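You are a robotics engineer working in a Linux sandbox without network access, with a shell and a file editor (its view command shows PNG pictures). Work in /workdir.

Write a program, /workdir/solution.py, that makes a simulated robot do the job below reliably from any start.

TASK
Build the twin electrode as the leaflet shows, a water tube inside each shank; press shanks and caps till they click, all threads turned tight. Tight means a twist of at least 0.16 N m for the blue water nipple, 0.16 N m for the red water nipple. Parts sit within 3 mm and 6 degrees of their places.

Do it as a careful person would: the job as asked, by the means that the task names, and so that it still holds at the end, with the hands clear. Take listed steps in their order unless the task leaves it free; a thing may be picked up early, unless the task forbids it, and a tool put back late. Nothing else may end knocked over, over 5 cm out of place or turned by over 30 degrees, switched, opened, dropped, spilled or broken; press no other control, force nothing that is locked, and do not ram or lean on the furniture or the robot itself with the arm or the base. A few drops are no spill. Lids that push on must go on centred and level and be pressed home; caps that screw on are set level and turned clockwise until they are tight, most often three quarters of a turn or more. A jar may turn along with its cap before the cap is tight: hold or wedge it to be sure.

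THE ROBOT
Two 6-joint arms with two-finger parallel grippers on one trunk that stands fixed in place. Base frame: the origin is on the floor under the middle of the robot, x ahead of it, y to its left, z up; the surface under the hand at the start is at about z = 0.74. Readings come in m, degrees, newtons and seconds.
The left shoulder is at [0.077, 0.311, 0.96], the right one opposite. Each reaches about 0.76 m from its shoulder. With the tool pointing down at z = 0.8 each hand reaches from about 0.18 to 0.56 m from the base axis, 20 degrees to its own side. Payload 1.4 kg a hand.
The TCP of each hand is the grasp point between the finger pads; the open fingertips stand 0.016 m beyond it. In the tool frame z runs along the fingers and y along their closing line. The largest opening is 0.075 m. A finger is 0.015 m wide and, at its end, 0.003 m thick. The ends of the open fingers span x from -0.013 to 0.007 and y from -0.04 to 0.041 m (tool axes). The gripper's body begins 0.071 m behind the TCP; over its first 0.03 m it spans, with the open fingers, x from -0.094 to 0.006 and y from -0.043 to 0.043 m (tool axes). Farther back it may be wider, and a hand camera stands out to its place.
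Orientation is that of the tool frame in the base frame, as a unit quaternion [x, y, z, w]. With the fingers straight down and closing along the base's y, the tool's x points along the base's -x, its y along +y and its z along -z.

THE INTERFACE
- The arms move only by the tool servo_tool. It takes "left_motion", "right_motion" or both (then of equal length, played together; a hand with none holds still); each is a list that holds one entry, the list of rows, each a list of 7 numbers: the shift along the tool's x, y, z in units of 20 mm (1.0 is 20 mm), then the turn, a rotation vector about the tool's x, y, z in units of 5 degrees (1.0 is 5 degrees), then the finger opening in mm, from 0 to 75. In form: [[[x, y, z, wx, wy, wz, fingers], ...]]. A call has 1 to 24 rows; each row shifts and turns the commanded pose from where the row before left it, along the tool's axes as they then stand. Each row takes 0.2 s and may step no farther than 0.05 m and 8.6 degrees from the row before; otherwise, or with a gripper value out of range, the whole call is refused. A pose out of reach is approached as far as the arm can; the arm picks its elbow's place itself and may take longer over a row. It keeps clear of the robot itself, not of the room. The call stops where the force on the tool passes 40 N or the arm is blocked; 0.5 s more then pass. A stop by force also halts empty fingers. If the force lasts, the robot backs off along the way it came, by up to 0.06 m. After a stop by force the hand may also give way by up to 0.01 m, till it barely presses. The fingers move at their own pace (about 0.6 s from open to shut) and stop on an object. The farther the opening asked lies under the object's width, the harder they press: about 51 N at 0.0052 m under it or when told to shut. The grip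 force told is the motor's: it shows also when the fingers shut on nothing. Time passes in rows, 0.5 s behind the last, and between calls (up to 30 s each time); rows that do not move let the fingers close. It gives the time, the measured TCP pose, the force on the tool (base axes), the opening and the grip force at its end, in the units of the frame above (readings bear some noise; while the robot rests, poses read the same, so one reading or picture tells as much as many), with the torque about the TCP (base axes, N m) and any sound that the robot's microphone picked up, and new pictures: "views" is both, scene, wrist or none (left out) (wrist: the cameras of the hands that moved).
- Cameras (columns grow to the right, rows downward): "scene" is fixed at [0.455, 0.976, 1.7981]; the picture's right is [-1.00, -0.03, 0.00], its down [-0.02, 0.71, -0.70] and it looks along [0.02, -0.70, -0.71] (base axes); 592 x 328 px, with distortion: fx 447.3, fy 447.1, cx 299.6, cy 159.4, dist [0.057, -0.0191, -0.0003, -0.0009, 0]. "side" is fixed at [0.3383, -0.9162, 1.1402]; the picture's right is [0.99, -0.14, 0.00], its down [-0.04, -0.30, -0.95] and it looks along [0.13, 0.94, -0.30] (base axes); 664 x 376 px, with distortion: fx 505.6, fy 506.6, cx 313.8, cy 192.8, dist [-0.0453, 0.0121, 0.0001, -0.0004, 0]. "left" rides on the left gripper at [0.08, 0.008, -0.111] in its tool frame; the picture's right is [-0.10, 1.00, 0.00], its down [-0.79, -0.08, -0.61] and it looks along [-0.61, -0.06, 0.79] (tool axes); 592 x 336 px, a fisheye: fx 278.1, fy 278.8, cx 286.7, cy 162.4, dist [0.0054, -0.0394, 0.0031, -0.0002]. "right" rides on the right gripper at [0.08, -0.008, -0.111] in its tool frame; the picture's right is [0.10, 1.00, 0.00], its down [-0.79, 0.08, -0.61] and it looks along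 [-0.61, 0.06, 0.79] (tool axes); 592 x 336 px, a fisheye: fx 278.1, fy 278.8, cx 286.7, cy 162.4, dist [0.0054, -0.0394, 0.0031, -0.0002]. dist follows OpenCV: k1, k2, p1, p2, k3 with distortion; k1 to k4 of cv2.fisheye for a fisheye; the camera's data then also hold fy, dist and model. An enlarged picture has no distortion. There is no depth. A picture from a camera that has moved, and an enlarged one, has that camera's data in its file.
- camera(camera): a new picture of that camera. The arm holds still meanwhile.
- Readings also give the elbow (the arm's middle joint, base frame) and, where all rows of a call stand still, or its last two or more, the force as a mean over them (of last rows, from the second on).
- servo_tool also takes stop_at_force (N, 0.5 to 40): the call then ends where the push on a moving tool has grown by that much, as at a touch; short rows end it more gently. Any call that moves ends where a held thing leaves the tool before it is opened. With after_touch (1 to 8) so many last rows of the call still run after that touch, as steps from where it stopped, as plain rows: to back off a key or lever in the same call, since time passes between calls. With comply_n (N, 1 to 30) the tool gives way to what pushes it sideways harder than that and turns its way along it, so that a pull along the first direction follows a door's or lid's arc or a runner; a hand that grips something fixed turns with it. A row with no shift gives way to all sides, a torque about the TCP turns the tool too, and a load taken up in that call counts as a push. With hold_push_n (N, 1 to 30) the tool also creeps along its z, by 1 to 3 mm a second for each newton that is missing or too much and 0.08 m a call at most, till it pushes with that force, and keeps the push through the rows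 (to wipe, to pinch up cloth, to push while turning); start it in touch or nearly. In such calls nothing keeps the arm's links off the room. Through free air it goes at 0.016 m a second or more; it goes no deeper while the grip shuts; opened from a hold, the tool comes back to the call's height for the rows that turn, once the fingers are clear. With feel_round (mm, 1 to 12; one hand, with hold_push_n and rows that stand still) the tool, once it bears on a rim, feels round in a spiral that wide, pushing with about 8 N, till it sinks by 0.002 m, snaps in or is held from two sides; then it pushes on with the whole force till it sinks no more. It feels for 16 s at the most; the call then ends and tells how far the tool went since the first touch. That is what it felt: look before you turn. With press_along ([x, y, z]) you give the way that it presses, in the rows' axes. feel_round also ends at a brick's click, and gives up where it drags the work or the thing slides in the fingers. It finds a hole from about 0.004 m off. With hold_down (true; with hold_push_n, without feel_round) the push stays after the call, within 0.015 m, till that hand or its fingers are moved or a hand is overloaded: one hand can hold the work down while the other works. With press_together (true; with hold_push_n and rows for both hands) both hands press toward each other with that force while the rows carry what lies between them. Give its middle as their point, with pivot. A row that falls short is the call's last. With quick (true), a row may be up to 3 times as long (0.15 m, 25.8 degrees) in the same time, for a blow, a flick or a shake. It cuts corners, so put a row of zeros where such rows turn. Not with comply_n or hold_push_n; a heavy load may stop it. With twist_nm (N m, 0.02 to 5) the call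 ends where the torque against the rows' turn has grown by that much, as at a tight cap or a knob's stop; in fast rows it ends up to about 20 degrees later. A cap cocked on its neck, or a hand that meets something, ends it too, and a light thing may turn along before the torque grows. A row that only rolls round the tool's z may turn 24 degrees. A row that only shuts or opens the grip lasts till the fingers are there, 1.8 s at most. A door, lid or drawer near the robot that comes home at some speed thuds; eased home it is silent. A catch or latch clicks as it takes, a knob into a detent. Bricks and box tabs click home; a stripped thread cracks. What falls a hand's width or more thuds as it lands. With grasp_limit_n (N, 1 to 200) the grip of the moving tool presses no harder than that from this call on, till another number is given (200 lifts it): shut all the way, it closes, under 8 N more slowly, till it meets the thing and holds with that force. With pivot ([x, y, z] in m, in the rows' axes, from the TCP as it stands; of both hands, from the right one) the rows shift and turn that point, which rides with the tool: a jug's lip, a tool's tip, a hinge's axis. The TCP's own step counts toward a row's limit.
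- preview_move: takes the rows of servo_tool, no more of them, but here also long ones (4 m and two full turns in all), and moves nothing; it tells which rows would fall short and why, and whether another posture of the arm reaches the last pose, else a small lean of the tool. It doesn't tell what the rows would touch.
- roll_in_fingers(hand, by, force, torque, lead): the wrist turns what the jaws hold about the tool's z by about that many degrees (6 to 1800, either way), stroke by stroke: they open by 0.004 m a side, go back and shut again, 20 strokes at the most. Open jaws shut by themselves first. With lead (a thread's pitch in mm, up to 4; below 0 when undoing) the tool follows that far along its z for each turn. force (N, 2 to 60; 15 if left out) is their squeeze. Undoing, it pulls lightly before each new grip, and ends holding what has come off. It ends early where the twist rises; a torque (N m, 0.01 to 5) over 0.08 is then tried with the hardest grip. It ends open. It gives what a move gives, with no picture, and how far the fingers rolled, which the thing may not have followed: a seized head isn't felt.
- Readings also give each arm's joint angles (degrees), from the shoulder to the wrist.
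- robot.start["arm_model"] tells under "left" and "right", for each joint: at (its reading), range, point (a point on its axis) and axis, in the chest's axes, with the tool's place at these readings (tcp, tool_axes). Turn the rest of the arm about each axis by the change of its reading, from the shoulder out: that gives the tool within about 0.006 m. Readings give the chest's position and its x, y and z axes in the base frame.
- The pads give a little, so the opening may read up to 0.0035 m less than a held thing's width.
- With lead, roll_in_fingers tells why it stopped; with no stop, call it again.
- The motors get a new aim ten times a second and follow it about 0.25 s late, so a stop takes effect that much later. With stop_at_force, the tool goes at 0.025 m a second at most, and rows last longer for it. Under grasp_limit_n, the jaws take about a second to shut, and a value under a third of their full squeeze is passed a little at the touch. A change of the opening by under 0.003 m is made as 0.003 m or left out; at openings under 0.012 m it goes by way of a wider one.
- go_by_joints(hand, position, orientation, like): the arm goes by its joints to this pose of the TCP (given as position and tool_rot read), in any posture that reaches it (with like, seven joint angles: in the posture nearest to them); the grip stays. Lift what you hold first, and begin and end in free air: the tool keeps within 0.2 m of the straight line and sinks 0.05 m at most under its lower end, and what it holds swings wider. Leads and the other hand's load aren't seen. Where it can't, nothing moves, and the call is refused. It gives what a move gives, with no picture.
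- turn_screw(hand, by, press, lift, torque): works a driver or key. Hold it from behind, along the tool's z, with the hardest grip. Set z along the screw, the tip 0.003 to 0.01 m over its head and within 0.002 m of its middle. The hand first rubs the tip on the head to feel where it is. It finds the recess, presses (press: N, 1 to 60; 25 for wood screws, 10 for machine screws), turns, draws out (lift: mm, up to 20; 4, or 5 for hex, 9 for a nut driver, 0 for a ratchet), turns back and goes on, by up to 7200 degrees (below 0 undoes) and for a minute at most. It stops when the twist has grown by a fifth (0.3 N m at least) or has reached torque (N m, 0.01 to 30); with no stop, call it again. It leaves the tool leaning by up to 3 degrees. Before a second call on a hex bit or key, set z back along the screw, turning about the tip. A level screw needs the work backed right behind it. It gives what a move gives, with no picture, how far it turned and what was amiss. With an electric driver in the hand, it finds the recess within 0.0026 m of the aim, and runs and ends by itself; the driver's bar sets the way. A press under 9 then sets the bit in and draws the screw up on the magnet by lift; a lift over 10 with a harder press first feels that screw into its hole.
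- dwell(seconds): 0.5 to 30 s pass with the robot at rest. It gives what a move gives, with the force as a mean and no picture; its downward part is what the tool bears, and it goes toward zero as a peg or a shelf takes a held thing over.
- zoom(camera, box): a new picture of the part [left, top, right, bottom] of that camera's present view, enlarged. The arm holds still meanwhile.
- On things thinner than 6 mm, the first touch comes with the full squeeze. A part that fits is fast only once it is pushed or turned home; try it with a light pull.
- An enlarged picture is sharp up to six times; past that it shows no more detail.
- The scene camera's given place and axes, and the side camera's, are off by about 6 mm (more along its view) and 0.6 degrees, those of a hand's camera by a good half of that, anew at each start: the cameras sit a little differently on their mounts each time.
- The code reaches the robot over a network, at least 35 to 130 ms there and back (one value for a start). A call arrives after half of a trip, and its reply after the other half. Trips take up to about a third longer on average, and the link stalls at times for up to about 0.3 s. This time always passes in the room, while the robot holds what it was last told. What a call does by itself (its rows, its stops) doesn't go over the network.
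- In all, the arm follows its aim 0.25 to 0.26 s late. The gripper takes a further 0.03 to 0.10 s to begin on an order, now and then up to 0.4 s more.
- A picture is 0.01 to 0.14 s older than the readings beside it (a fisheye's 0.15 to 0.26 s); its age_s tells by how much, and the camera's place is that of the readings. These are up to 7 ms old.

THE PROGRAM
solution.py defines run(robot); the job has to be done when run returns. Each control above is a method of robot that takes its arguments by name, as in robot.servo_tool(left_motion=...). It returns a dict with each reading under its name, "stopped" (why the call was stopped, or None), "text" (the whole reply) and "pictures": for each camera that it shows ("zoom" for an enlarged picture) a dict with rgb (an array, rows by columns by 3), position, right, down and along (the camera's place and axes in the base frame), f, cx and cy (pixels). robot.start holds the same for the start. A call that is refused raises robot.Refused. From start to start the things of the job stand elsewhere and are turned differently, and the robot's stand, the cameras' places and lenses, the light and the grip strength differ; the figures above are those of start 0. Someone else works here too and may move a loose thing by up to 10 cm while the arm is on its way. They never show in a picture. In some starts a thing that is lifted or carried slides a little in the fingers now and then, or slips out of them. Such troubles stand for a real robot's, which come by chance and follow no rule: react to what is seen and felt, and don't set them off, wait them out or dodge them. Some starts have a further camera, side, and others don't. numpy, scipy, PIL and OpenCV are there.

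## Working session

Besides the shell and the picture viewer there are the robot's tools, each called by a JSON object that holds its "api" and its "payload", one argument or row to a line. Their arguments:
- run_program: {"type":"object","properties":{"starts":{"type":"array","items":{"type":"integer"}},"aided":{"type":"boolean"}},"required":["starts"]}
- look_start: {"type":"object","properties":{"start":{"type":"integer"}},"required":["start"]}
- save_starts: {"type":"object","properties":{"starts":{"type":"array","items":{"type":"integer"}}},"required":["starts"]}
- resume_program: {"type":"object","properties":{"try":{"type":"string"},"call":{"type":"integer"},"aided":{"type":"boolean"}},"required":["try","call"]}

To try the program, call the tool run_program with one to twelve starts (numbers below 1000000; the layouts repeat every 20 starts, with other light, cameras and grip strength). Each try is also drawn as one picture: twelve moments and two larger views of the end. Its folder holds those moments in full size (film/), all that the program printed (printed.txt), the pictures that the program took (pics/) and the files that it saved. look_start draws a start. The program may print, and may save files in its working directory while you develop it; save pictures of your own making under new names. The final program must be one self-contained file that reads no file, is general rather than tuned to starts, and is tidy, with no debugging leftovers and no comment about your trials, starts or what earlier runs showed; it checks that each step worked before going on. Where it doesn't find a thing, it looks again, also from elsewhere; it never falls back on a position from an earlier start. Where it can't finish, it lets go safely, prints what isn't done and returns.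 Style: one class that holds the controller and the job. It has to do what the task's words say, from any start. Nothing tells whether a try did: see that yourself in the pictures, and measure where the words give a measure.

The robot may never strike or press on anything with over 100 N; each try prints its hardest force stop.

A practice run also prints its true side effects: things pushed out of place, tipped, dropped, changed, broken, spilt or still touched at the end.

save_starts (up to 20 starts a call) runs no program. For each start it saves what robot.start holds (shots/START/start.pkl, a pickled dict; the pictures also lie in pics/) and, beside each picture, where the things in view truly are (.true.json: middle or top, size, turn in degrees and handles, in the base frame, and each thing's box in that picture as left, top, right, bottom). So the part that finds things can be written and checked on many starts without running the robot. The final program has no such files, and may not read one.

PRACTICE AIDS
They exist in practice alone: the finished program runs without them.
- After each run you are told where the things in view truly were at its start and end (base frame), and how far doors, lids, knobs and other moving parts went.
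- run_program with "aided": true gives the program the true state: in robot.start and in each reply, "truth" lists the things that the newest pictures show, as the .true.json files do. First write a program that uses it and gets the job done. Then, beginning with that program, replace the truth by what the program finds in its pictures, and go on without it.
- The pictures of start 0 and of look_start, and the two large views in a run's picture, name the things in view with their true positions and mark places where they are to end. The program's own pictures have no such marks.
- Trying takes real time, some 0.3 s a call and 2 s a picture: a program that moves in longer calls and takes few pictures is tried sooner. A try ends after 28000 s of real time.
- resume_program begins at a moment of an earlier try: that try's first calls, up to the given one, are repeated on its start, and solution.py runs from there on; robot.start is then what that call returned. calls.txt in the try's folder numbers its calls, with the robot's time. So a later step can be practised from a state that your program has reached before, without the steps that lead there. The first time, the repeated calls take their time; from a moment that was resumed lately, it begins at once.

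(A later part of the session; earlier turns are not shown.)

{"api": "resume_program", "payload": {
  "try": "019_start0",
  "call": 278,
  "aided": true
}}

```text
start 0: the program ran to its end; ended at 723 s after 140 calls; force stops 0; side effects: none; picture: runs/021_start0/film.png
truly, at the start (base frame, m): long water tube middle [0.417, 0.211, 0.791], turned -100.0 degrees; spatter sleeve middle [0.367, 0.345, 0.752], turned -39.0 degrees; short water tube middle [0.601, -0.274, 0.779], turned -83.0 degrees; spatter sleeve middle [0.44, -0.18, 0.752], turned -46.0 degrees; long shank middle [0.651, 0.148, 0.752], turned 164.0 degrees; welding cap middle [0.633, 0.402, 0.748], turned 121.0 degrees; blue water nipple middle [0.567, 0.334, 0.753], turned -104.0 degrees; blue dust cap middle [0.498, 0.275, 0.75], turned -81.0 degrees; short shank middle [0.517, -0.164, 0.752], turned 148.0 degrees; welding cap middle [0.556, -0.353, 0.748], turned -149.0 degrees; red water nipple middle [0.669, -0.158, 0.753], turned -173.0 degrees; red dust cap middle [0.346, -0.24, 0.75], turned -51.0 degrees; long shank block middle [0.417, 0.211, 0.75], turned -100.0 degrees
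truly, at the end (base frame, m): long water tube middle [0.525, 0.033, 0.807], turned -59.0 degrees; spatter sleeve middle [0.525, 0.033, 0.816], turned -30.0 degrees; short water tube middle [0.601, -0.274, 0.779], turned -83.0 degrees; spatter sleeve middle [0.44, -0.18, 0.752], turned -46.0 degrees; long shank middle [0.525, 0.033, 0.826], turned -148.0 degrees; welding cap middle [0.525, 0.033, 0.876], turned 170.0 degrees; blue water nipple middle [0.525, 0.09, 0.802], turned 173.0 degrees; blue dust cap middle [0.525, 0.09, 0.816], turned -109.0 degrees; short shank middle [0.517, -0.164, 0.752], turned 148.0 degrees; welding cap middle [0.556, -0.353, 0.748], turned -149.0 degrees; red water nipple middle [0.669, -0.158, 0.753], turned -173.0 degrees; red dust cap middle [0.346, -0.24, 0.75], turned -51.0 degrees; long shank block middle [0.418, 0.211, 0.75], turned -100.0 degrees; short shank block middle [0.601, -0.274, 0.75], turned -83.0 degrees; leaflet middle [0.844, 0.047, 0.873], turned -87.0 degrees
real 234 s, cpu 23 s, sim 723 s, calls 418, pics 43
```

```bash
cd /workdir; cut -c1-200 runs/021_start0/notes.txt
```

```text
[278 t475] PLAN long shank left -50 38 7.4 False
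[281 t479] last look True [0.7, -0.4, -0.0, 0.2, -0.2, 0.1]
[286 t490] closed long shank width 20.0 in hand [-34.8, -0.0, 40.0] [0.76, 0.0, -0.65]
[290 t503] AIM OFF left [-9.4, -2.8, 4.1] [0.3, -2.0, 1.0]
[296 t511] shank was [-0.2, -0.4, 134.7]  is [-1.6, -1.5, 132.2] lean [-0.3, 0.4] base [-0.0, -0.3, 20.2] lean [0.3, 0.4] [72.0, 81.0] true [-2.0, -2.0, 132.0] tilt 0 F [0.0, 1.0, -2.0]
[302 t521] shank was [0.9, 0.4, 116.7]  is [1.2, 0.7, 116.5] lean [-0.4, 0.0] base [0.1, -0.3, 20.1] lean [0.2, 0.5] [74.0, 80.0] true [1.0, -0.0, 116.0] tilt 0 F [1.0, -1.0, -2.0]
[305 t524] shank was [0.6, -0.1, 111.7]  is [0.9, 0.1, 111.5] lean [-0.2, 0.1] base [0.0, -0.4, 20.1] lean [0.3, 0.6] [74.0, 79.0] true [1.0, -0.0, 111.0] tilt 0 F [0.0, 1.0, -3.0]
[308 t529] shank was [0.2, -0.1, 56.7]  is [0.4, 0.4, 56.8] lean [-0.1, 0.0] base [0.2, -0.4, 20.1] lean [0.2, 0.6] [71.0, 79.0] true [-0.0, -0.0, 56.0] tilt 0 F [-1.0, 1.0, -2.0]
[311 t532] shank was [-0.3, 0.4, 47.9]  is [0.1, 0.5, 48.1] lean [-0.1, -0.2] base [0.2, -0.4, 20.1] lean [0.2, 0.6] [74.0, 91.0] true [-0.0, -0.0, 47.0] tilt 0 F [-0.0, 1.0, -1.0]
[315 t538] shank was [0.3, -0.2, 39.8]  is [0.4, -0.1, 39.9] lean [-0.1, 0.1] base [0.2, -0.4, 20.1] lean [0.2, 0.6] [75.0, 92.0] true [-0.0, -0.0, 39.0] tilt 0 F [0.0, -0.0, -2.0]
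[315 t538] MARK in
[319 t542] shank was [0.4, -0.1, 39.9]  is [0.5, 0.0, 39.1] lean [0.1, 0.1] base [0.2, -0.4, 20.1] lean [0.2, 0.6] [76.0, 88.0] true [-0.0, -0.0, 39.0] tilt 0 F [2.0, -6.0, -2.0]
[319 t542] MARK released
[325 t558] closed long shank width 19.2 in hand [12.3, 0.0, 50.9] [-0.31, -0.0, -0.95]
[327 t564] pressed [2.5, -0.5, 10.6] [-1.1, -0.0, -1.9] [0.1, 0.3, 0.1]
[329 t566] shank was [-0.0, 0.0, 40.4]  is [0.1, -0.1, 38.9] lean [-0.1, 0.2] base [0.2, -0.4, 20.1] lean [0.2, 0.6] [76.0] true [-1.0, -0.0, 39.0] tilt 1 F [8.0, -4.0, -1.0]
[331 t569]   < heard: snap
[331 t572] pressed [-6.7, 3.9, 16.7] [-1.2, 0.8, -5.0] [0.3, 0.5, 0.5]
[333 t575] shank was [-0.0, 0.0, 38.1]  is [0.2, -0.0, 38.0] lean [-0.1, 0.3] base [0.2, -0.4, 20.1] lean [0.2, 0.6] [74.0] true [-0.0, -0.0, 38.0] tilt 0 F [-9.0, 4.0, -3.0]
[336 t579] shank was [-0.0, 0.0, 38.0]  is [0.4, -0.2, 37.6] lean [-0.1, 0.5] base [0.2, -0.4, 20.1] lean [0.2, 0.6] [88.0] true [-0.0, -0.0, 37.0] tilt 0 F [3.0, -3.0, 1.0]
[336 t579] MARK home
[336 t579] PLAN long shank's sleeve left 34 46 4.1 False
[339 t585] last look True [-0.8, -1.4, -0.7, -0.0, 0.3, -0.0]
[342 t591] closed long shank's sleeve width 28.8 in hand [7.8, -0.0, 21.5] [-0.57, 0.0, -0.82]
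[350 t606] sleeve was [0.2, 0.3, 144.6]  is [-0.1, -0.7, 143.0] lean [-0.1, 0.1]  [98.0, 81.0] true [-0.0, -1.0, 143.0] tilt 0 F [1.0, -1.0, 1.0]
[356 t616] sleeve was [0.1, 0.0, 129.4]  is [0.5, 0.4, 129.4] lean [0.0, -0.1]  [96.0, 80.0] true [-0.0, -0.0, 130.0] tilt 0 F [-4.0, 2.0, -1.0]
[360 t621] sleeve was [-0.7, -0.2, 123.2]  is [-0.5, -0.3, 122.8] lean [0.1, -0.1]  [96.0, 80.0] true [-1.0, -0.0, 124.0] tilt 0 F [-2.0, 1.0, -1.0]
[364 t628] sleeve was [0.4, -0.2, 64.1]  is [0.4, -0.2, 64.7] lean [0.2, -0.1]  [98.0, 83.0] true [-0.0, -0.0, 65.0] tilt 1 F [0.0, -1.0, 0.0]
[364 t628] MARK in
[368 t632] sleeve was [0.4, -0.2, 64.7]  is [0.3, 0.2, 63.9] lean [-0.1, -0.0]  [76.0, 68.0] true [-0.0, -0.0, 64.0] tilt 0 F [1.0, -1.0, -2.0]
[368 t632] MARK released
[368 t632] MARK home
[368 t632] PLAN long shank's welding cap left 63 34 9.2 False
[371 t640] last look True [0.4, -0.8, 1.1, 1.1, 0.2, 0.0]
[376 t651] closed long shank's welding cap width 15.0 in hand [7.2, 0.0, 19.7] [-0.89, -0.0, -0.45]
[384 t667] cap was [0.3, -0.6, 155.6]  is [-0.8, -1.7, 152.9] lean [-2.6, 0.0]  [94.0, 97.0] true [-1.0, -1.0, 153.0] tilt 1 F [1.0, -0.0, -0.0]
[387 t671] cap was [-0.2, -0.2, 139.4]  is [0.0, -0.2, 139.4] lean [-0.3, -0.2]  [98.0, 98.0] true [-0.0, -0.0, 140.0] tilt 1 F [-1.0, 0.0, -1.0]
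[393 t680] cap was [0.5, -0.1, 134.0]  is [-0.1, -0.2, 133.8] lean [2.4, -0.5]  [92.0, 97.0] true [1.0, -0.0, 134.0] tilt 4 F [-0.0, 1.0, 1.0]
[394 t680]   < heard: pop
[397 t686] cap was [1.4, -1.5, 133.2]  is [0.6, 0.0, 133.2] lean [-0.9, 0.8]  [88.0, 94.0] true [2.0, -1.0, 134.0] tilt 0 F [0.0, 0.0, 2.0]
[397 t686] MARK in
[398 t686]   < heard: snap
[401 t689] cap was [0.6, 0.0, 133.2]  is [-0.1, 0.2, 133.5] lean [0.2, -0.3]  [85.0, 100.0] true [-0.0, -0.0, 134.0] tilt 0 F [2.0, -1.0, -1.0]
[401 t689] MARK released
[406 t700] closed long shank's welding cap width 15.2 in hand [2.2, -0.0, 18.9] [-0.44, 0.0, -0.9]
[409 t708] pressed [-1.6, 1.1, 12.3] [-1.6, 0.3, -5.5] [-0.1, 0.7, -0.0]
[411 t710] cap was [0.0, 0.0, 131.0]  is [0.1, -0.1, 130.7] lean [-0.0, 0.0]  [100.0] true [-0.0, -0.0, 131.0] tilt 0 F [6.0, -4.0, 3.0]
[413 t713]   < heard: snap
[413 t716] pressed [0.6, -0.6, 20.2] [-1.9, 1.9, -9.3] [-0.1, 1.2, -0.1]
[415 t719] cap was [-0.0, 0.0, 125.7]  is [-0.1, 0.1, 125.9] lean [0.0, -0.0]  [100.0] true [-0.0, -0.0, 126.0] tilt 0 F [-3.0, 2.0, -1.0]
[418 t723] cap was [0.0, 0.0, 125.9]  is [0.0, 0.1, 126.0] lean [0.0, -0.0]  [98.0] true [-0.0, -0.0, 126.0] tilt 0 F [3.0, -1.0, -1.0]
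[418 t723] MARK home
```

```bash
cd /workdir; ls; wc -l src/*.py dev/*.py
```

```text
dev
pics
runs
shots
solution.py
src
start0
   150 src/00_head.py
   102 src/05_shapes.py
   247 src/10_motion.py
   208 src/20_see.py
   131 src/25_calibrate.py
   140 src/30_find.py
   169 src/40_plan.py
   222 src/50_handle.py
     3 src/90_run.py
    67 dev/base_exp.py
     8 dev/build.py
    14 dev/cal1.py
    30 dev/cal2.py
    36 dev/cal3.py
     7 dev/cal3f.py
     8 dev/calls.py
    38 dev/col.py
    29 dev/common.py
    11 dev/data.py
    94 dev/debug.py
    31 dev/det.py
    55 dev/e.py
     7 dev/ed.py
    48 dev/fing.py
    19 dev/fric.py
    15 dev/fric2.py
    30 dev/gauge.py
    34 dev/gauge2.py
    34 dev/hand.py
    22 dev/hgeo.py
    19 dev/hgeo2.py
    18 dev/hgeo3.py
    14 dev/holder0.py
    21 dev/kin0.py
    25 dev/lay.py
    12 dev/lay2.py
     3 dev/m.py
    39 dev/off.py
    53 dev/pgeo.py
    22 dev/pv.py
    21 dev/recal.py
    22 dev/sag.py
    18 dev/sag2.py
    18 dev/sgeo.py
    15 dev/sheet.py
    15 dev/t1.py
     9 dev/t3.py
    24 dev/tail_data.py
    19 dev/tail_fine.py
    18 dev/tail_x.py
    10 dev/tile.py
   100 dev/vis1.py
  2524 total
```

```bash
cd /workdir; cat src/00_head.py src/05_shapes.py
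```

```text
"""Builds the twin electrode with two soft arms, guided by their cameras.

Lengths are in mm and angles in degrees. The world frame is the base frame, moved up to the table top.
A pose is a 4 x 4 matrix. A part's frame has its origin in the middle of its lower end and z along its axis.
"""
import itertools
import math
from types import SimpleNamespace as Record

import cv2
import numpy as np
from scipy.optimize import least_squares
from scipy.spatial import ConvexHull
from scipy.spatial.transform import Rotation

RAD = math.pi / 180
TABLE = np.array([0.0, 0.0, 740.0])
HANDS = ('left', 'right')

# The arm: for each joint its place in the frame of the joint before, and its axis.
SHOULDERS = {'left': (60, 300, 220), 'right': (60, -300, 220)}
JOINTS = (((0, 0, 0), 2), ((20, 0, 0), 1), ((0, 0, 264), 1), ((-60, 0, 245), 1), ((0, 0, 74), 0), ((0, 0, 0), 2))
TCP = np.array([44.0, 0.0, 166.3])
LOWEST = np.array([-120, -60, 24, -83, -83, -113])
HIGHEST = np.array([120, 110, 168, 83, 83, 113])
STIFFNESS = np.array([75, 75, 80, 14, 14, 14]) * 1000 * RAD     # N mm per degree
SHAKE = np.array([0.6, 1, -1, 1, 1, 1])       # a way to shake the joints that moves the TCP little

TILTS = (-58, -50, -42, -34, -20, -10, 0, 10, 18, 26, 34, 42, 48, 53, 57, 63, 70, 80, 90)      # of a grip, to a part's axis
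PAD = 2.5               # how far the middle of the finger pads lies beside the TCP
APPROACH = 40.0         # the straight way along the fingers, to a part and away from it

# The holder, in its own frame: x away from the robot, y toward the blue end.
HOLDER_TOP = 52.0
HOLES = {'blue': 90.0, 'long': 33.0, 'short': -33.0, 'red': -90.0}

# Each colour as a few shades: mean and spread of log(R/G), log(B/G) and log(G), taken relative to the green table.
SHADES = {
    'table': (((0.02, 0.01, -0.1), (0.05, 0.04, 0.3)), ((0.04, 0.01, -0.6), (0.07, 0.05, 0.35))),
    'red': (((1.25, 0.02, -0.85), (0.35, 0.11, 0.45)), ((1.75, -0.3, -1.65), (0.35, 0.18, 0.4))),
    'blue': (((-0.35, 0.73, -0.75), (0.2, 0.18, 0.4)), ((-0.05, 0.7, -0.2), (0.12, 0.14, 0.3))),
    'brass': (((0.5, -0.45, -0.4), (0.12, 0.18, 0.75)), ((0.27, -0.57, -0.6), (0.11, 0.2, 0.35)),
              ((0.75, -0.85, -0.5), (0.13, 0.3, 0.35))),
    'copper': (((0.58, 0.06, -0.3), (0.09, 0.05, 0.4)), ((0.3, -0.08, -0.6), (0.15, 0.07, 0.3)),
               ((0.4, 0.13, 0.3), (0.09, 0.05, 0.25)), ((0.85, -0.08, -1.1), (0.25, 0.1, 0.6))),
    'bronze': (((0.8, -0.25, -0.2), (0.09, 0.08, 0.25)), ((0.7, -0.35, -0.7), (0.25, 0.12, 0.3)),
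               ((0.52, -0.06, 0.1), (0.16, 0.11, 0.35))),
    'white': (((0.34, 0.18, 0.2), (0.05, 0.04, 0.35)), ((0.23, 0.09, -0.4), (0.07, 0.05, 0.5))),
    'black': (((0.36, 0.25, -0.9), (0.05, 0.05, 0.35)), ((0.1, 0.08, -1.5), (0.17, 0.11, 0.45)),
              ((0.32, 0.2, -0.4), (0.05, 0.04, 0.3))),
}


def pose(shift=(0, 0, 0), turn=(0, 0, 0)):
    """The pose with this place and this rotation vector."""
    matrix = np.eye(4)
    matrix[:3, :3] = cv2.Rodrigues(np.array(turn, float) * RAD)[0]
    matrix[:3, 3] = shift
    return matrix


def inverse(matrix):
    result = np.eye(4)
    result[:3, :3] = matrix[:3, :3].T
    result[:3, 3] = -matrix[:3, 3] @ matrix[:3, :3]
    return result


def apply(matrix, points):
    return np.asarray(points, float) @ matrix[:3, :3].T + matrix[:3, 3]


def turn_of(matrix):
    return Rotation.from_matrix(matrix[:3, :3]).as_rotvec() / RAD


def about(point, shift=(0, 0, 0), turn=(0, 0, 0)):
    """The motion that turns about a point and then shifts."""
    return pose(np.add(point, shift), turn) @ pose(np.negative(point))


def leaning(place, heading, tilt):
    """The tool pose whose fingers point down, swung by tilt toward heading, with the camera underneath."""
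    return pose(place, (0, 0, heading)) @ pose(turn=(0, 180 - tilt, 0))


def euler(axes, *angles):
    """The rotations about some moving axes for all combinations of their angles, as poses."""
    turns = Rotation.from_euler(axes, list(itertools.product(*angles)), degrees=True).as_matrix()
    poses = np.tile(np.eye(4), (len(turns), 1, 1))
    poses[:, :3, :3] = turns
    return poses


def bearing(vector):
    return math.atan2(vector[1], vector[0]) / RAD


def unit(vector):
    return vector / (np.linalg.norm(vector, axis=-1, keepdims=True) + 1e-12)


def ring(radius, z, y=0.0, sides=32):
    angle = np.arange(sides) * 2 * np.pi / sides
    return np.c_[radius * np.cos(angle), y + radius * np.sin(angle), np.full(sides, z)]


def turned(*profile, sides=32):
    """The corners of a convex body of revolution, from (height, radius) pairs."""
    return np.vstack([ring(radius, z, sides=sides) for z, radius in profile])


def box(xs, ys, zs, chamfer=0.0):
    cut = np.array([chamfer, -chamfer])
    return np.array([*itertools.product(xs + cut, ys, zs), *itertools.product(xs, ys + cut, zs)], float)


def solid(pieces, marks=(), spacing=2.0):
    """A shape made of convex (colour, corners) pieces, with their planes and with points along all edges.

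    marks are (closed line, normal) pairs: rims of holes and borders of labels on the faces.
    """
    planes, lines = [], []
    for index, (_, corners) in enumerate(pieces):
        hull = ConvexHull(corners)
        planes.append(np.unique(hull.equations.round(5), axis=0))
        normal = hull.equations[:, :3]
        for face, corner in zip(*np.nonzero(hull.neighbors > np.arange(len(normal))[:, None])):
            other = hull.neighbors[face, corner]
            cosine = normal[face] @ normal[other]
            if cosine < 0.9999:
                ends = corners[np.delete(hull.simplices[face], corner)]
                lines.append([*ends[0], *ends[1], *normal[face], *normal[other], cosine < 0.72, index])
    for loop, normal in marks:
        lines += [[*a, *b, *normal, *normal, True, -1] for a, b in zip(loop, np.roll(loop, 1, axis=0))]
    lines = np.array(lines, float)
    counts = np.ceil(np.linalg.norm(lines[:, 3:6] - lines[:, :3], axis=1) / spacing).astype(int)
    share = np.concatenate([(np.arange(count) + 0.5) / count for count in counts])[:, None]
    lines = np.repeat(lines, counts, axis=0)
    points = lines[:, :3] * (1 - share) + lines[:, 3:6] * share
    corners = np.vstack([corners for _, corners in pieces])
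    centre = (corners.min(0) + corners.max(0)) / 2
    skin = np.vstack([corners, points])
    skin = skin[np.unique(np.round(skin / (2 * spacing)), axis=0, return_index=True)[1]]
    return Record(pieces=pieces, planes=np.vstack(planes), starts=np.cumsum([0] + [len(p) for p in planes[:-1]]),
                  points=points, tangents=unit(lines[:, 3:6] - lines[:, :3]), normals=lines[:, 6:12].reshape(-1, 2, 3),
                  crease=lines[:, 12] > 0, piece=lines[:, 13].astype(int), sharp=np.ones(len(points), bool), skin=skin,
                  spare=0.0, centre=centre, radius=np.linalg.norm(corners - centre, axis=1).max())


class TwinElectrode:
    """The controller of both arms and the job that they do."""

    # ------------------------------------------------------------------ what is known beforehand

    def __init__(self, robot):
        self.robot = robot
        self.cameras = {name: Record(name=name, lens=picture, mount=self.given_pose(picture), error=np.zeros(6),
                                     tcps=[])
                        for name, picture in robot.start['pictures'].items()}
        self.arms = {name: Record(name=name, offsets=np.zeros(6), sag=np.zeros(6), opening=75.0, load=None)
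                     for name in HANDS}
        self.read(robot.start)
        for arm in self.arms.values():
            arm.aim = arm.reading
            camera = self.cameras[arm.name]
            camera.mount = inverse(arm.reading) @ camera.mount
        self.hand_shapes = {}
        self.holder = Record(name='holder', shape=self.holder_shape(), pose=None)
        trunk = [('dark', box((0, 162), (-425, 425), (45, 125))), ('dark', box((0, 112), (-355, 355), (125, 400)))]
        self.trunk = Record(name='trunk', shape=solid(trunk, spacing=10), pose=pose())
        block = solid([('black', box((-25, 25), (-75, 75), (0, 21), 4))], spacing=3)
        self.blocks = [Record(name='block', kind='block', model='block', shape=block, colour='black', area=7500,
                              width=30, tilts=(0,), pose=None, quality=0.0, state='loose') for _ in range(2)]
        self.parts = self.part_list()
        self.sightings = []

    @staticmethod
    def holder_shape():
        up, front = (0, 0, 1), (-1, 0, 0)
        marks = [(ring(6.3 if abs(y) > 50 else 9.0, HOLDER_TOP, y), up) for y in HOLES.values()]
        marks += [(ring(radius, HOLDER_TOP, HOLES['blue']), up) for radius in (14.2, 18.0)]
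        marks += [(np.array([(-30, y - 18, 30.7), (-30, y + 18, 30.7), (-30, y + 18, 44.7), (-30, y - 18, 44.7)]),
                   front) for y in HOLES.values()]
        pieces = [('orange', box((-30, 30), (-115, 115), (12, HOLDER_TOP), 4)),
                  ('steel', box((-45, 45), (-139, 139), (0, 12)))]
        pieces += [('steel', turned((12, 6.2), (17, 6.2), sides=12) + (x, y, 0)) for x in (-34, 34) for y in (-128, 128)]
        shape = solid(pieces, marks, spacing=3)
        shape.sharp = shape.piece < 2
        return shape

    @staticmethod
    def part_list():
        """The twelve loose parts in the leaflet's order.

        tilts: the ways it can rest on the table. width and hold: diameter and height of the place to grip.
        gates, rest and seat: the heights of its lower end where it has to pass into or over something, where it
        comes to rest by itself, and at home. spin: how far its turn about its own axis is fitted.
        """
        def add(name, kind, pieces, bores=(), spin=0.01, weight=0.0, **facts):
            length = max(corners[:, 2].max() for _, corners in pieces)
            shape = solid(pieces, [(ring(radius, length * end), (0, 0, 2 * end - 1)) for end, radius in bores])
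            parts.append(Record(name=name, kind=kind, hole=name.split()[0], shape=shape, length=length, spin=spin,
                                model=kind if kind in ('sleeve', 'cap') else name, colour=pieces[len(pieces) // 2][0],
                                area=length * facts['width'], weight=weight, pose=None, quality=0.0, state='loose',
                                **facts))

        parts, sizes = [], (('long', 98), ('short', 74))
        for colour in ('blue', 'red'):
            add(f'{colour} water nipple', 'nipple',
                [('brass', turned((0, 4.9), (2.2, 5.6), (10, 5.6))), (colour, turned((10, 12.6), (24, 12.6))),
                 ('brass', turned((24, 5.2), (38.3, 5.2), (40, 4.1)))],
                tilts=(90, 117, 55), width=26, hold=19, depth=10, gates=(52,), rest=48, seat=42)
        for colour in ('blue', 'red'):
            add(f'{colour} dust cap', 'dust cap', [(colour, turned((0, 9), (19, 9), (20, 8)))],
                tilts=(0, 90), width=18, hold=14, depth=8, gates=(82,), rest=78, seat=66)
        for size, length in sizes:
            add(f'{size} water tube', 'tube', [('brass', turned((0, 4), (length - 4, 4)))],
                tilts=(90,), width=8, hold=length - 20, depth=4, gates=(36,), rest=20, seat=20)
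        for size, length in sizes:
            nut = apply(pose(turn=(0, 0, 30)), turned((14, 14.4), (26, 14.4), sides=6))
            add(f'{size} shank', 'shank',
                [('copper', turned((0, 7.3), (1, 8.2), (14, 8.8))), ('copper', nut),
                 ('copper', turned((26, 10), (length - 12, 10), (length - 10, 8))),
                 ('copper', turned((length - 10, 5.4), (length, 5.4)))], spin=6, weight=length / 50,
                tilts=(93,), width=20, hold=46, depth=6, gates=(length + 16, 52), rest=39.5, seat=38)
        for size, length in sizes:
            add(f'{size} shank\'s sleeve', 'sleeve', [('white', turned((0, 14), (24, 14)))], [(0, 10.4), (1, 10.4)],
                tilts=(0, 90), width=28, hold=16, depth=8, gates=(length + 28,), rest=64, seat=64)
        for size, length in sizes:
            add(f'{size} shank\'s welding cap', 'cap',
                [('bronze', turned((0, 8), (13.5, 8), (16, 7.1), (18, 5.6), (20, 3)))],
                tilts=(90, 0), width=16, hold=10, depth=10, gates=(length + 38,), rest=length + 30, seat=length + 28)
        return parts

    def hand_shape(self, opening):
        """The gripper with its camera, in the tool frame."""
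        opening = round(opening)
        if opening not in self.hand_shapes:
            # Cuts across a finger: z, then its span in x, then its span in y beyond half the opening.
            cuts = ((16, (-6, 5.7), (0, 2.8)), (-12, (-28.2, 6.6), (0, 7)), (-33, (-46, 6.6), (1.6, 15.7)),
                    (-56, (-92, 6.6), (2, 25)), (-66, (-92, 6.6), (2, 25)))
            pieces = [np.array([(x, side * (opening / 2 + y), z) for z, xs, ys in pair for x in xs for y in ys])
                      for pair in zip(cuts, cuts[1:]) for side in (-1, 1)]
            pieces += [box((-100, 9), (-49, 49), (-90, -58)), turned((-200, 36), (-88, 36), sides=8) + (-44, 0, 0),
                       box((-15, 66), (-14, 14), (-132, -112)), box((74, 99), (-20, 20), (-134, -108))]
            shape = solid([('dark', corners) for corners in pieces], spacing=3)
            shape.sharp = (shape.points[:, 2] > -32) & (np.abs(shape.points[:, 2] + 12) > 0.1)
            shape.spare = np.clip(shape.skin[:, 2], 0, 6)
            self.hand_shapes[opening] = shape
        return self.hand_shapes[opening]
```

```bash
cd /workdir; cat src/10_motion.py
```

```text
    # ------------------------------------------------------------------ kinematics

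    @staticmethod
    def frames(arm, angles):
        """The frames of the six joints and of the tool."""
        frame, chain = pose(SHOULDERS[arm.name]), []
        for (shift, axis), angle in zip(JOINTS, angles):
            frame = frame @ pose(shift, np.eye(3)[axis] * angle)
            chain.append(frame)
        return chain + [frame @ pose(TCP)]

    def tool_at(self, arm, angles):
        return self.frames(arm, angles)[-1]

    @staticmethod
    def angles_for(arm, tool):
        """The joint angles for one or many tool poses; the elbow is straight where a pose lies too far away."""
        x, y, z = (tool[..., :3, 3] - tool[..., :3, :3] @ TCP - SHOULDERS[arm.name]).T
        swing = np.arctan2(y, x)
        cos, sin = np.cos(swing), np.sin(swing)
        across = cos * tool[..., 1, :].T - sin * tool[..., 0, :].T
        pitch = np.arctan2(cos * tool[..., 0, 2] + sin * tool[..., 1, 2], tool[..., 2, 2]) % (2 * np.pi)
        out, up = np.hypot(x, y) - 20 - 74 * np.sin(pitch), z - 74 * np.cos(pitch)
        upper, fore = 264, math.hypot(60, 245)
        bend = np.arccos(np.clip((out ** 2 + up ** 2 - upper ** 2 - fore ** 2) / (2 * upper * fore), -1, 1))
        shoulder = np.arctan2(out, up) - np.arctan2(fore * np.sin(bend), upper + fore * np.cos(bend))
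        elbow = bend + math.atan2(60, 245)
        return np.array([swing, shoulder, elbow, pitch - shoulder - elbow, -np.arcsin(np.clip(across[2], -1, 1)),
                         np.arctan2(across[0], across[1])]).T / RAD

    def slack(self, arm, tool):
        """How many degrees the joints stay inside their ranges at one or many true tool poses."""
        angles = self.angles_for(arm, tool)
        read = angles - arm.offsets
        return np.minimum(np.minimum(angles, read) - LOWEST, HIGHEST - np.maximum(angles, read)).min(axis=-1)

    # ------------------------------------------------------------------ moving

    def read(self, reply):
        """Takes in the readings of a reply."""
        self.reply = reply
        for name, arm in self.arms.items():
            arm.reading = pose(np.multiply(reply[name + '_position'], 1000) - TABLE)
            arm.reading[:3, :3] = Rotation.from_quat(reply[name + '_tool_rot']).as_matrix()
            arm.angles = self.angles_for(arm, arm.reading) + arm.offsets
            arm.pose = self.tool_at(arm, arm.angles)
            arm.width = reply[name + '_width'] * 1000
            arm.force, arm.moment = (np.array(reply[name + key]) for key in ('_ft_force', '_moment'))
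            if arm.load:
                arm.load.pose = arm.pose @ arm.load.in_hand

    def send(self, arm, targets, **options):
        """Steps the tool through poses given as the robot reads them. Returns why it stopped early, or None."""
        for first in range(0, len(targets), 24):
            rows = []
            for target in targets[first:first + 24]:
                step = inverse(arm.aim) @ target
                rows.append([*(step[:3, 3] / 20).tolist(), *(turn_of(step) / 5).tolist(), float(arm.opening)])
                arm.aim = target
            self.read(self.robot.servo_tool(**{arm.name + '_motion': [rows]}, views='none', **options))
            stop = self.reply['stopped'] or next((key for key in self.reply if 'out of reach' in key), None)
            if stop:
                arm.aim = arm.reading
                return stop
        return None

    def move(self, arm, targets, **options):
        """Like send, for a way that must not end early."""
        stop = self.send(arm, targets, **options)
        if stop:
            raise RuntimeError(f'the {arm.name} arm was stopped: {stop}')

    @staticmethod
    def between(start, end, stride, swing=8.0):
        """Poses along the straight way from start to end, without start."""
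        shift, turn = end[:3, 3] - start[:3, 3], turn_of(inverse(start) @ end)
        count = math.ceil(max(np.linalg.norm(shift) / stride, np.linalg.norm(turn) / swing, 1))
        return [pose(shift * k / count) @ start @ pose(turn=turn * k / count) for k in range(1, count + 1)]

    def aim_for(self, arm, tool, push=0.0):
        """The pose to ask for, so that the soft joints bear their load at a true pose and push down with a force."""
        angles, point = self.angles_for(arm, tool), apply(tool, (0, 0, 10))
        force = (0, 0, (arm.load.weight if arm.load else 0) - push)
        torques = [np.cross(frame[:3, axis], point - frame[:3, 3]) @ force
                   for frame, (_, axis) in zip(self.frames(arm, angles), JOINTS)]
        return self.tool_at(arm, angles - arm.offsets + arm.sag + torques / STIFFNESS)

    def glide(self, arm, tool, stride=10.0):
        """Moves the tool straight to a true pose."""
        self.move(arm, self.between(arm.aim, self.aim_for(arm, tool), stride))

    def settle(self, arm, tool, tolerance=0.5, tries=5, blocked=False):
        """Moves to a true pose nearby. A fading shake frees the joints from friction; what they miss is added.

        With blocked, something may hold the tool up, and its height is left as it comes.
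        """
        for _ in range(tries):
            aim = self.aim_for(arm, tool)
            shakes = self.angles_for(arm, aim) + np.outer((0.5, -0.45, 0.4, -0.3, 0.2, -0.1, 0, 0), SHAKE)
            self.move(arm, self.between(arm.aim, aim, 6)[:-1] + [self.tool_at(arm, angles) for angles in shakes])
            goal = pose((0, 0, blocked * (arm.pose[2, 3] - tool[2, 3]))) @ tool
            if np.linalg.norm((arm.pose - goal)[:3, 3] * (1, 1, 0.5)) < tolerance:
                break
            arm.sag = arm.sag + 0.7 * (self.angles_for(arm, goal) - arm.angles)
        if not (blocked or arm.load):
            # What an empty hand misses in free air is the drift of the summed steps.
            arm.aim, arm.sag = self.tool_at(arm, self.angles_for(arm, arm.aim) - arm.sag), np.zeros(6)

    def relax(self, arm):
        """Aims where the tool is, so that it presses no more."""
        self.send(arm, self.between(arm.aim, self.aim_for(arm, arm.pose), 10))

    def grip(self, arm, opening, **options):
        """Sets the fingers and waits until they are there."""
        arm.opening = min(75.0, opening)
        self.move(arm, [arm.aim] * 2, **options)

    def sweep(self, arm, start, end, stride=40.0, swing=8.0):
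        """Joint angles along the way on which all joints turn evenly from start to end, without start."""
        count = 1
        while True:
            way = np.linspace(start, end, count + 1)
            tools = [self.tool_at(arm, angles) for angles in way]
            steps = [inverse(a) @ b for a, b in zip(tools, tools[1:])]
            over = max(max(np.linalg.norm(step[:3, 3]) / stride, np.linalg.norm(turn_of(step)) / swing) for step in steps)
            if over <= 1:
                return list(way[1:])
            count = math.ceil(count * over)

    def raised(self, arm, tool, height):
        """Joint angles with the tool at least this high, and drawn in as far as that needs."""
        inward = unit(np.r_[np.subtract(SHOULDERS[arm.name], tool[:3, 3])[:2], 0])
        for pull in (0, 20, 50, 100, -50, -100):
            lifted = pose(inward * pull + (0, 0, height - tool[2, 3])) @ tool
            if height > tool[2, 3] and self.slack(arm, lifted) > -2:
                return self.angles_for(arm, lifted)
        return self.angles_for(arm, tool)

    def route(self, arm, tool, margin):
        """The corners of a low way to a true pose that keeps a margin to everything, or None."""
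        room, opening, known = self.obstacles(arm), max(arm.width, arm.opening), {}

        def free(place):
            return self.clearance(room, place, opening, arm.load, arm)

        ends = [(place[:3, 3], free(place) - 2) for place in (arm.pose, tool)]

        def clear(place):
            allowed = [gap + 0.15 * max(0, np.linalg.norm(place[:3, 3] - at) - 30) for at, gap in ends]
            return free(place) >= min(margin, *allowed)

        def passable(start, end):
            key = *start, *end
            if key not in known:
                known[key] = all(clear(self.tool_at(arm, angles)) for angles in self.sweep(arm, start, end, 12, 5))
            return known[key]

        home = self.angles_for(arm, self.rest_pose(arm))
        for detour, height, *backs in itertools.product(([], [home]), (0, 70, 110, 150, 190, 230, 280), (0, 50), (0, 50)):
            first, last = (place @ pose((0, 0, -back)) for place, back in zip((arm.pose, tool), backs))
            if all(self.slack(arm, place) > 0 for place, back in zip((first, last), backs) if back):
                corners = [arm.angles, self.angles_for(arm, first), self.raised(arm, first, height), *detour,
                           self.raised(arm, last, height), self.angles_for(arm, last), self.angles_for(arm, tool)]
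                legs = [(a, b) for a, b in zip(corners, corners[1:]) if np.abs(a - b).max() > 0.01]
                if all(passable(*leg) for leg in legs):
                    return [end for _, end in legs]
        return None

    def travel(self, arm, tool):
        """Takes the tool to a true pose, round whatever is in the way; the other arm makes room if it must."""
        other = self.other(arm)
        corners = self.route(arm, tool, 18) if self.apart(arm, tool, self.arm_balls(other, other.angles)) > 10 else None
        if corners is None and not other.load:
            self.rest(other)
        for margin in (18, 10, 3):
            corners = self.route(arm, tool, margin) if corners is None else corners
        if corners is None:
            raise RuntimeError(f'the {arm.name} arm finds no free way')
        arm.sag = np.zeros(6)
        aims = [arm.aim] + [self.aim_for(arm, self.tool_at(arm, corner)) for corner in corners]
        corners = [self.angles_for(arm, aim) for aim in aims]
        self.move(arm, [self.tool_at(arm, step) for a, b in zip(corners, corners[1:]) for step in self.sweep(arm, a, b)])

    def other(self, arm):
        return self.arms[HANDS[arm.name == 'left']]

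    @staticmethod
    def rest_pose(arm):
        side = 1 if arm.name == 'left' else -1
        return leaning((250, side * 370, 260), side * 20, 0)

    def resting(self, arm):
        return np.linalg.norm(arm.pose[:3, 3] - self.rest_pose(arm)[:3, 3]) < 30

    def rest(self, arm):
        if not self.resting(arm):
            self.travel(arm, self.rest_pose(arm))

    # ------------------------------------------------------------------ keeping clear

    def things(self):
        """All things whose place is known."""
        return [thing for thing in (self.holder, self.trunk, *self.blocks, *self.parts) if thing.pose is not None]

    def arm_balls(self, arm, angles):
        """Balls (x, y, z, radius) that enclose the arm from the elbow to the fingertips."""
        chain = self.frames(arm, angles)
        balls = [(2, (0, 0, 0), 55), (2, (-55, 0, 70), 45), (2, (-60, 0, 150), 45), (3, (0, 0, 0), 55),
                 (4, (0, 0, 0), 45), (4, (-65, 0, 0), 48), (6, (-44, 0, -125), 40), (6, (-44, 0, -65), 72),
                 (6, (-12, 0, -15), 48), (6, (30, 0, -120), 22), (6, (87, 0, -120), 28)]
        return np.array([[*apply(chain[link], centre), radius] for link, centre, radius in balls])

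    def obstacles(self, arm, without=()):
        """What an arm has to keep clear of."""
        things = [thing for thing in self.things() if thing is not arm.load and not any(thing is t for t in without)]
        other = self.other(arm)
        return Record(points=np.vstack([apply(thing.pose, thing.shape.skin) for thing in things]),
                      large=[(inverse(thing.pose), thing.shape) for thing in things if thing.shape.radius > 60],
                      balls=self.arm_balls(other, other.angles))

    @staticmethod
    def distance(shape, points):
        """About how far the nearest of some points lies outside a shape, up to 40."""
        points = points[np.linalg.norm(points - shape.centre, axis=1) < shape.radius + 40]
        if not len(points):
            return 40.0
        heights = points @ shape.planes[:, :3].T + shape.planes[:, 3]
        return min(40.0, np.maximum.reduceat(heights, shape.starts, axis=1).min())

    def gap(self, room, shape, place):
        """How near a shape at a pose comes to the table and the obstacles."""
        skin = apply(place, shape.skin)
        return min((skin[:, 2] + shape.spare).min(), self.distance(shape, apply(inverse(place), room.points)),
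                   *(self.distance(large, apply(back, skin)) for back, large in room.large))

    def clearance(self, room, tool, opening, load=None, arm=None):
        """How near the hand comes to anything; with load also the held part, with arm also to the other arm."""
        gap = self.gap(room, self.hand_shape(opening), tool)
        if load:
            gap = min(gap, self.gap(room, load.shape, tool @ load.in_hand))
        return min(gap, self.apart(arm, tool, room.balls)) if arm else gap

    def apart(self, arm, tool, others):
        """How near an arm with its tool at a pose comes to the balls of the other arm."""
        balls = self.arm_balls(arm, self.angles_for(arm, tool))
        return (np.linalg.norm(balls[:, None, :3] - others[:, :3], axis=2) - balls[:, 3:] - others[:, 3]).min() - 10
```

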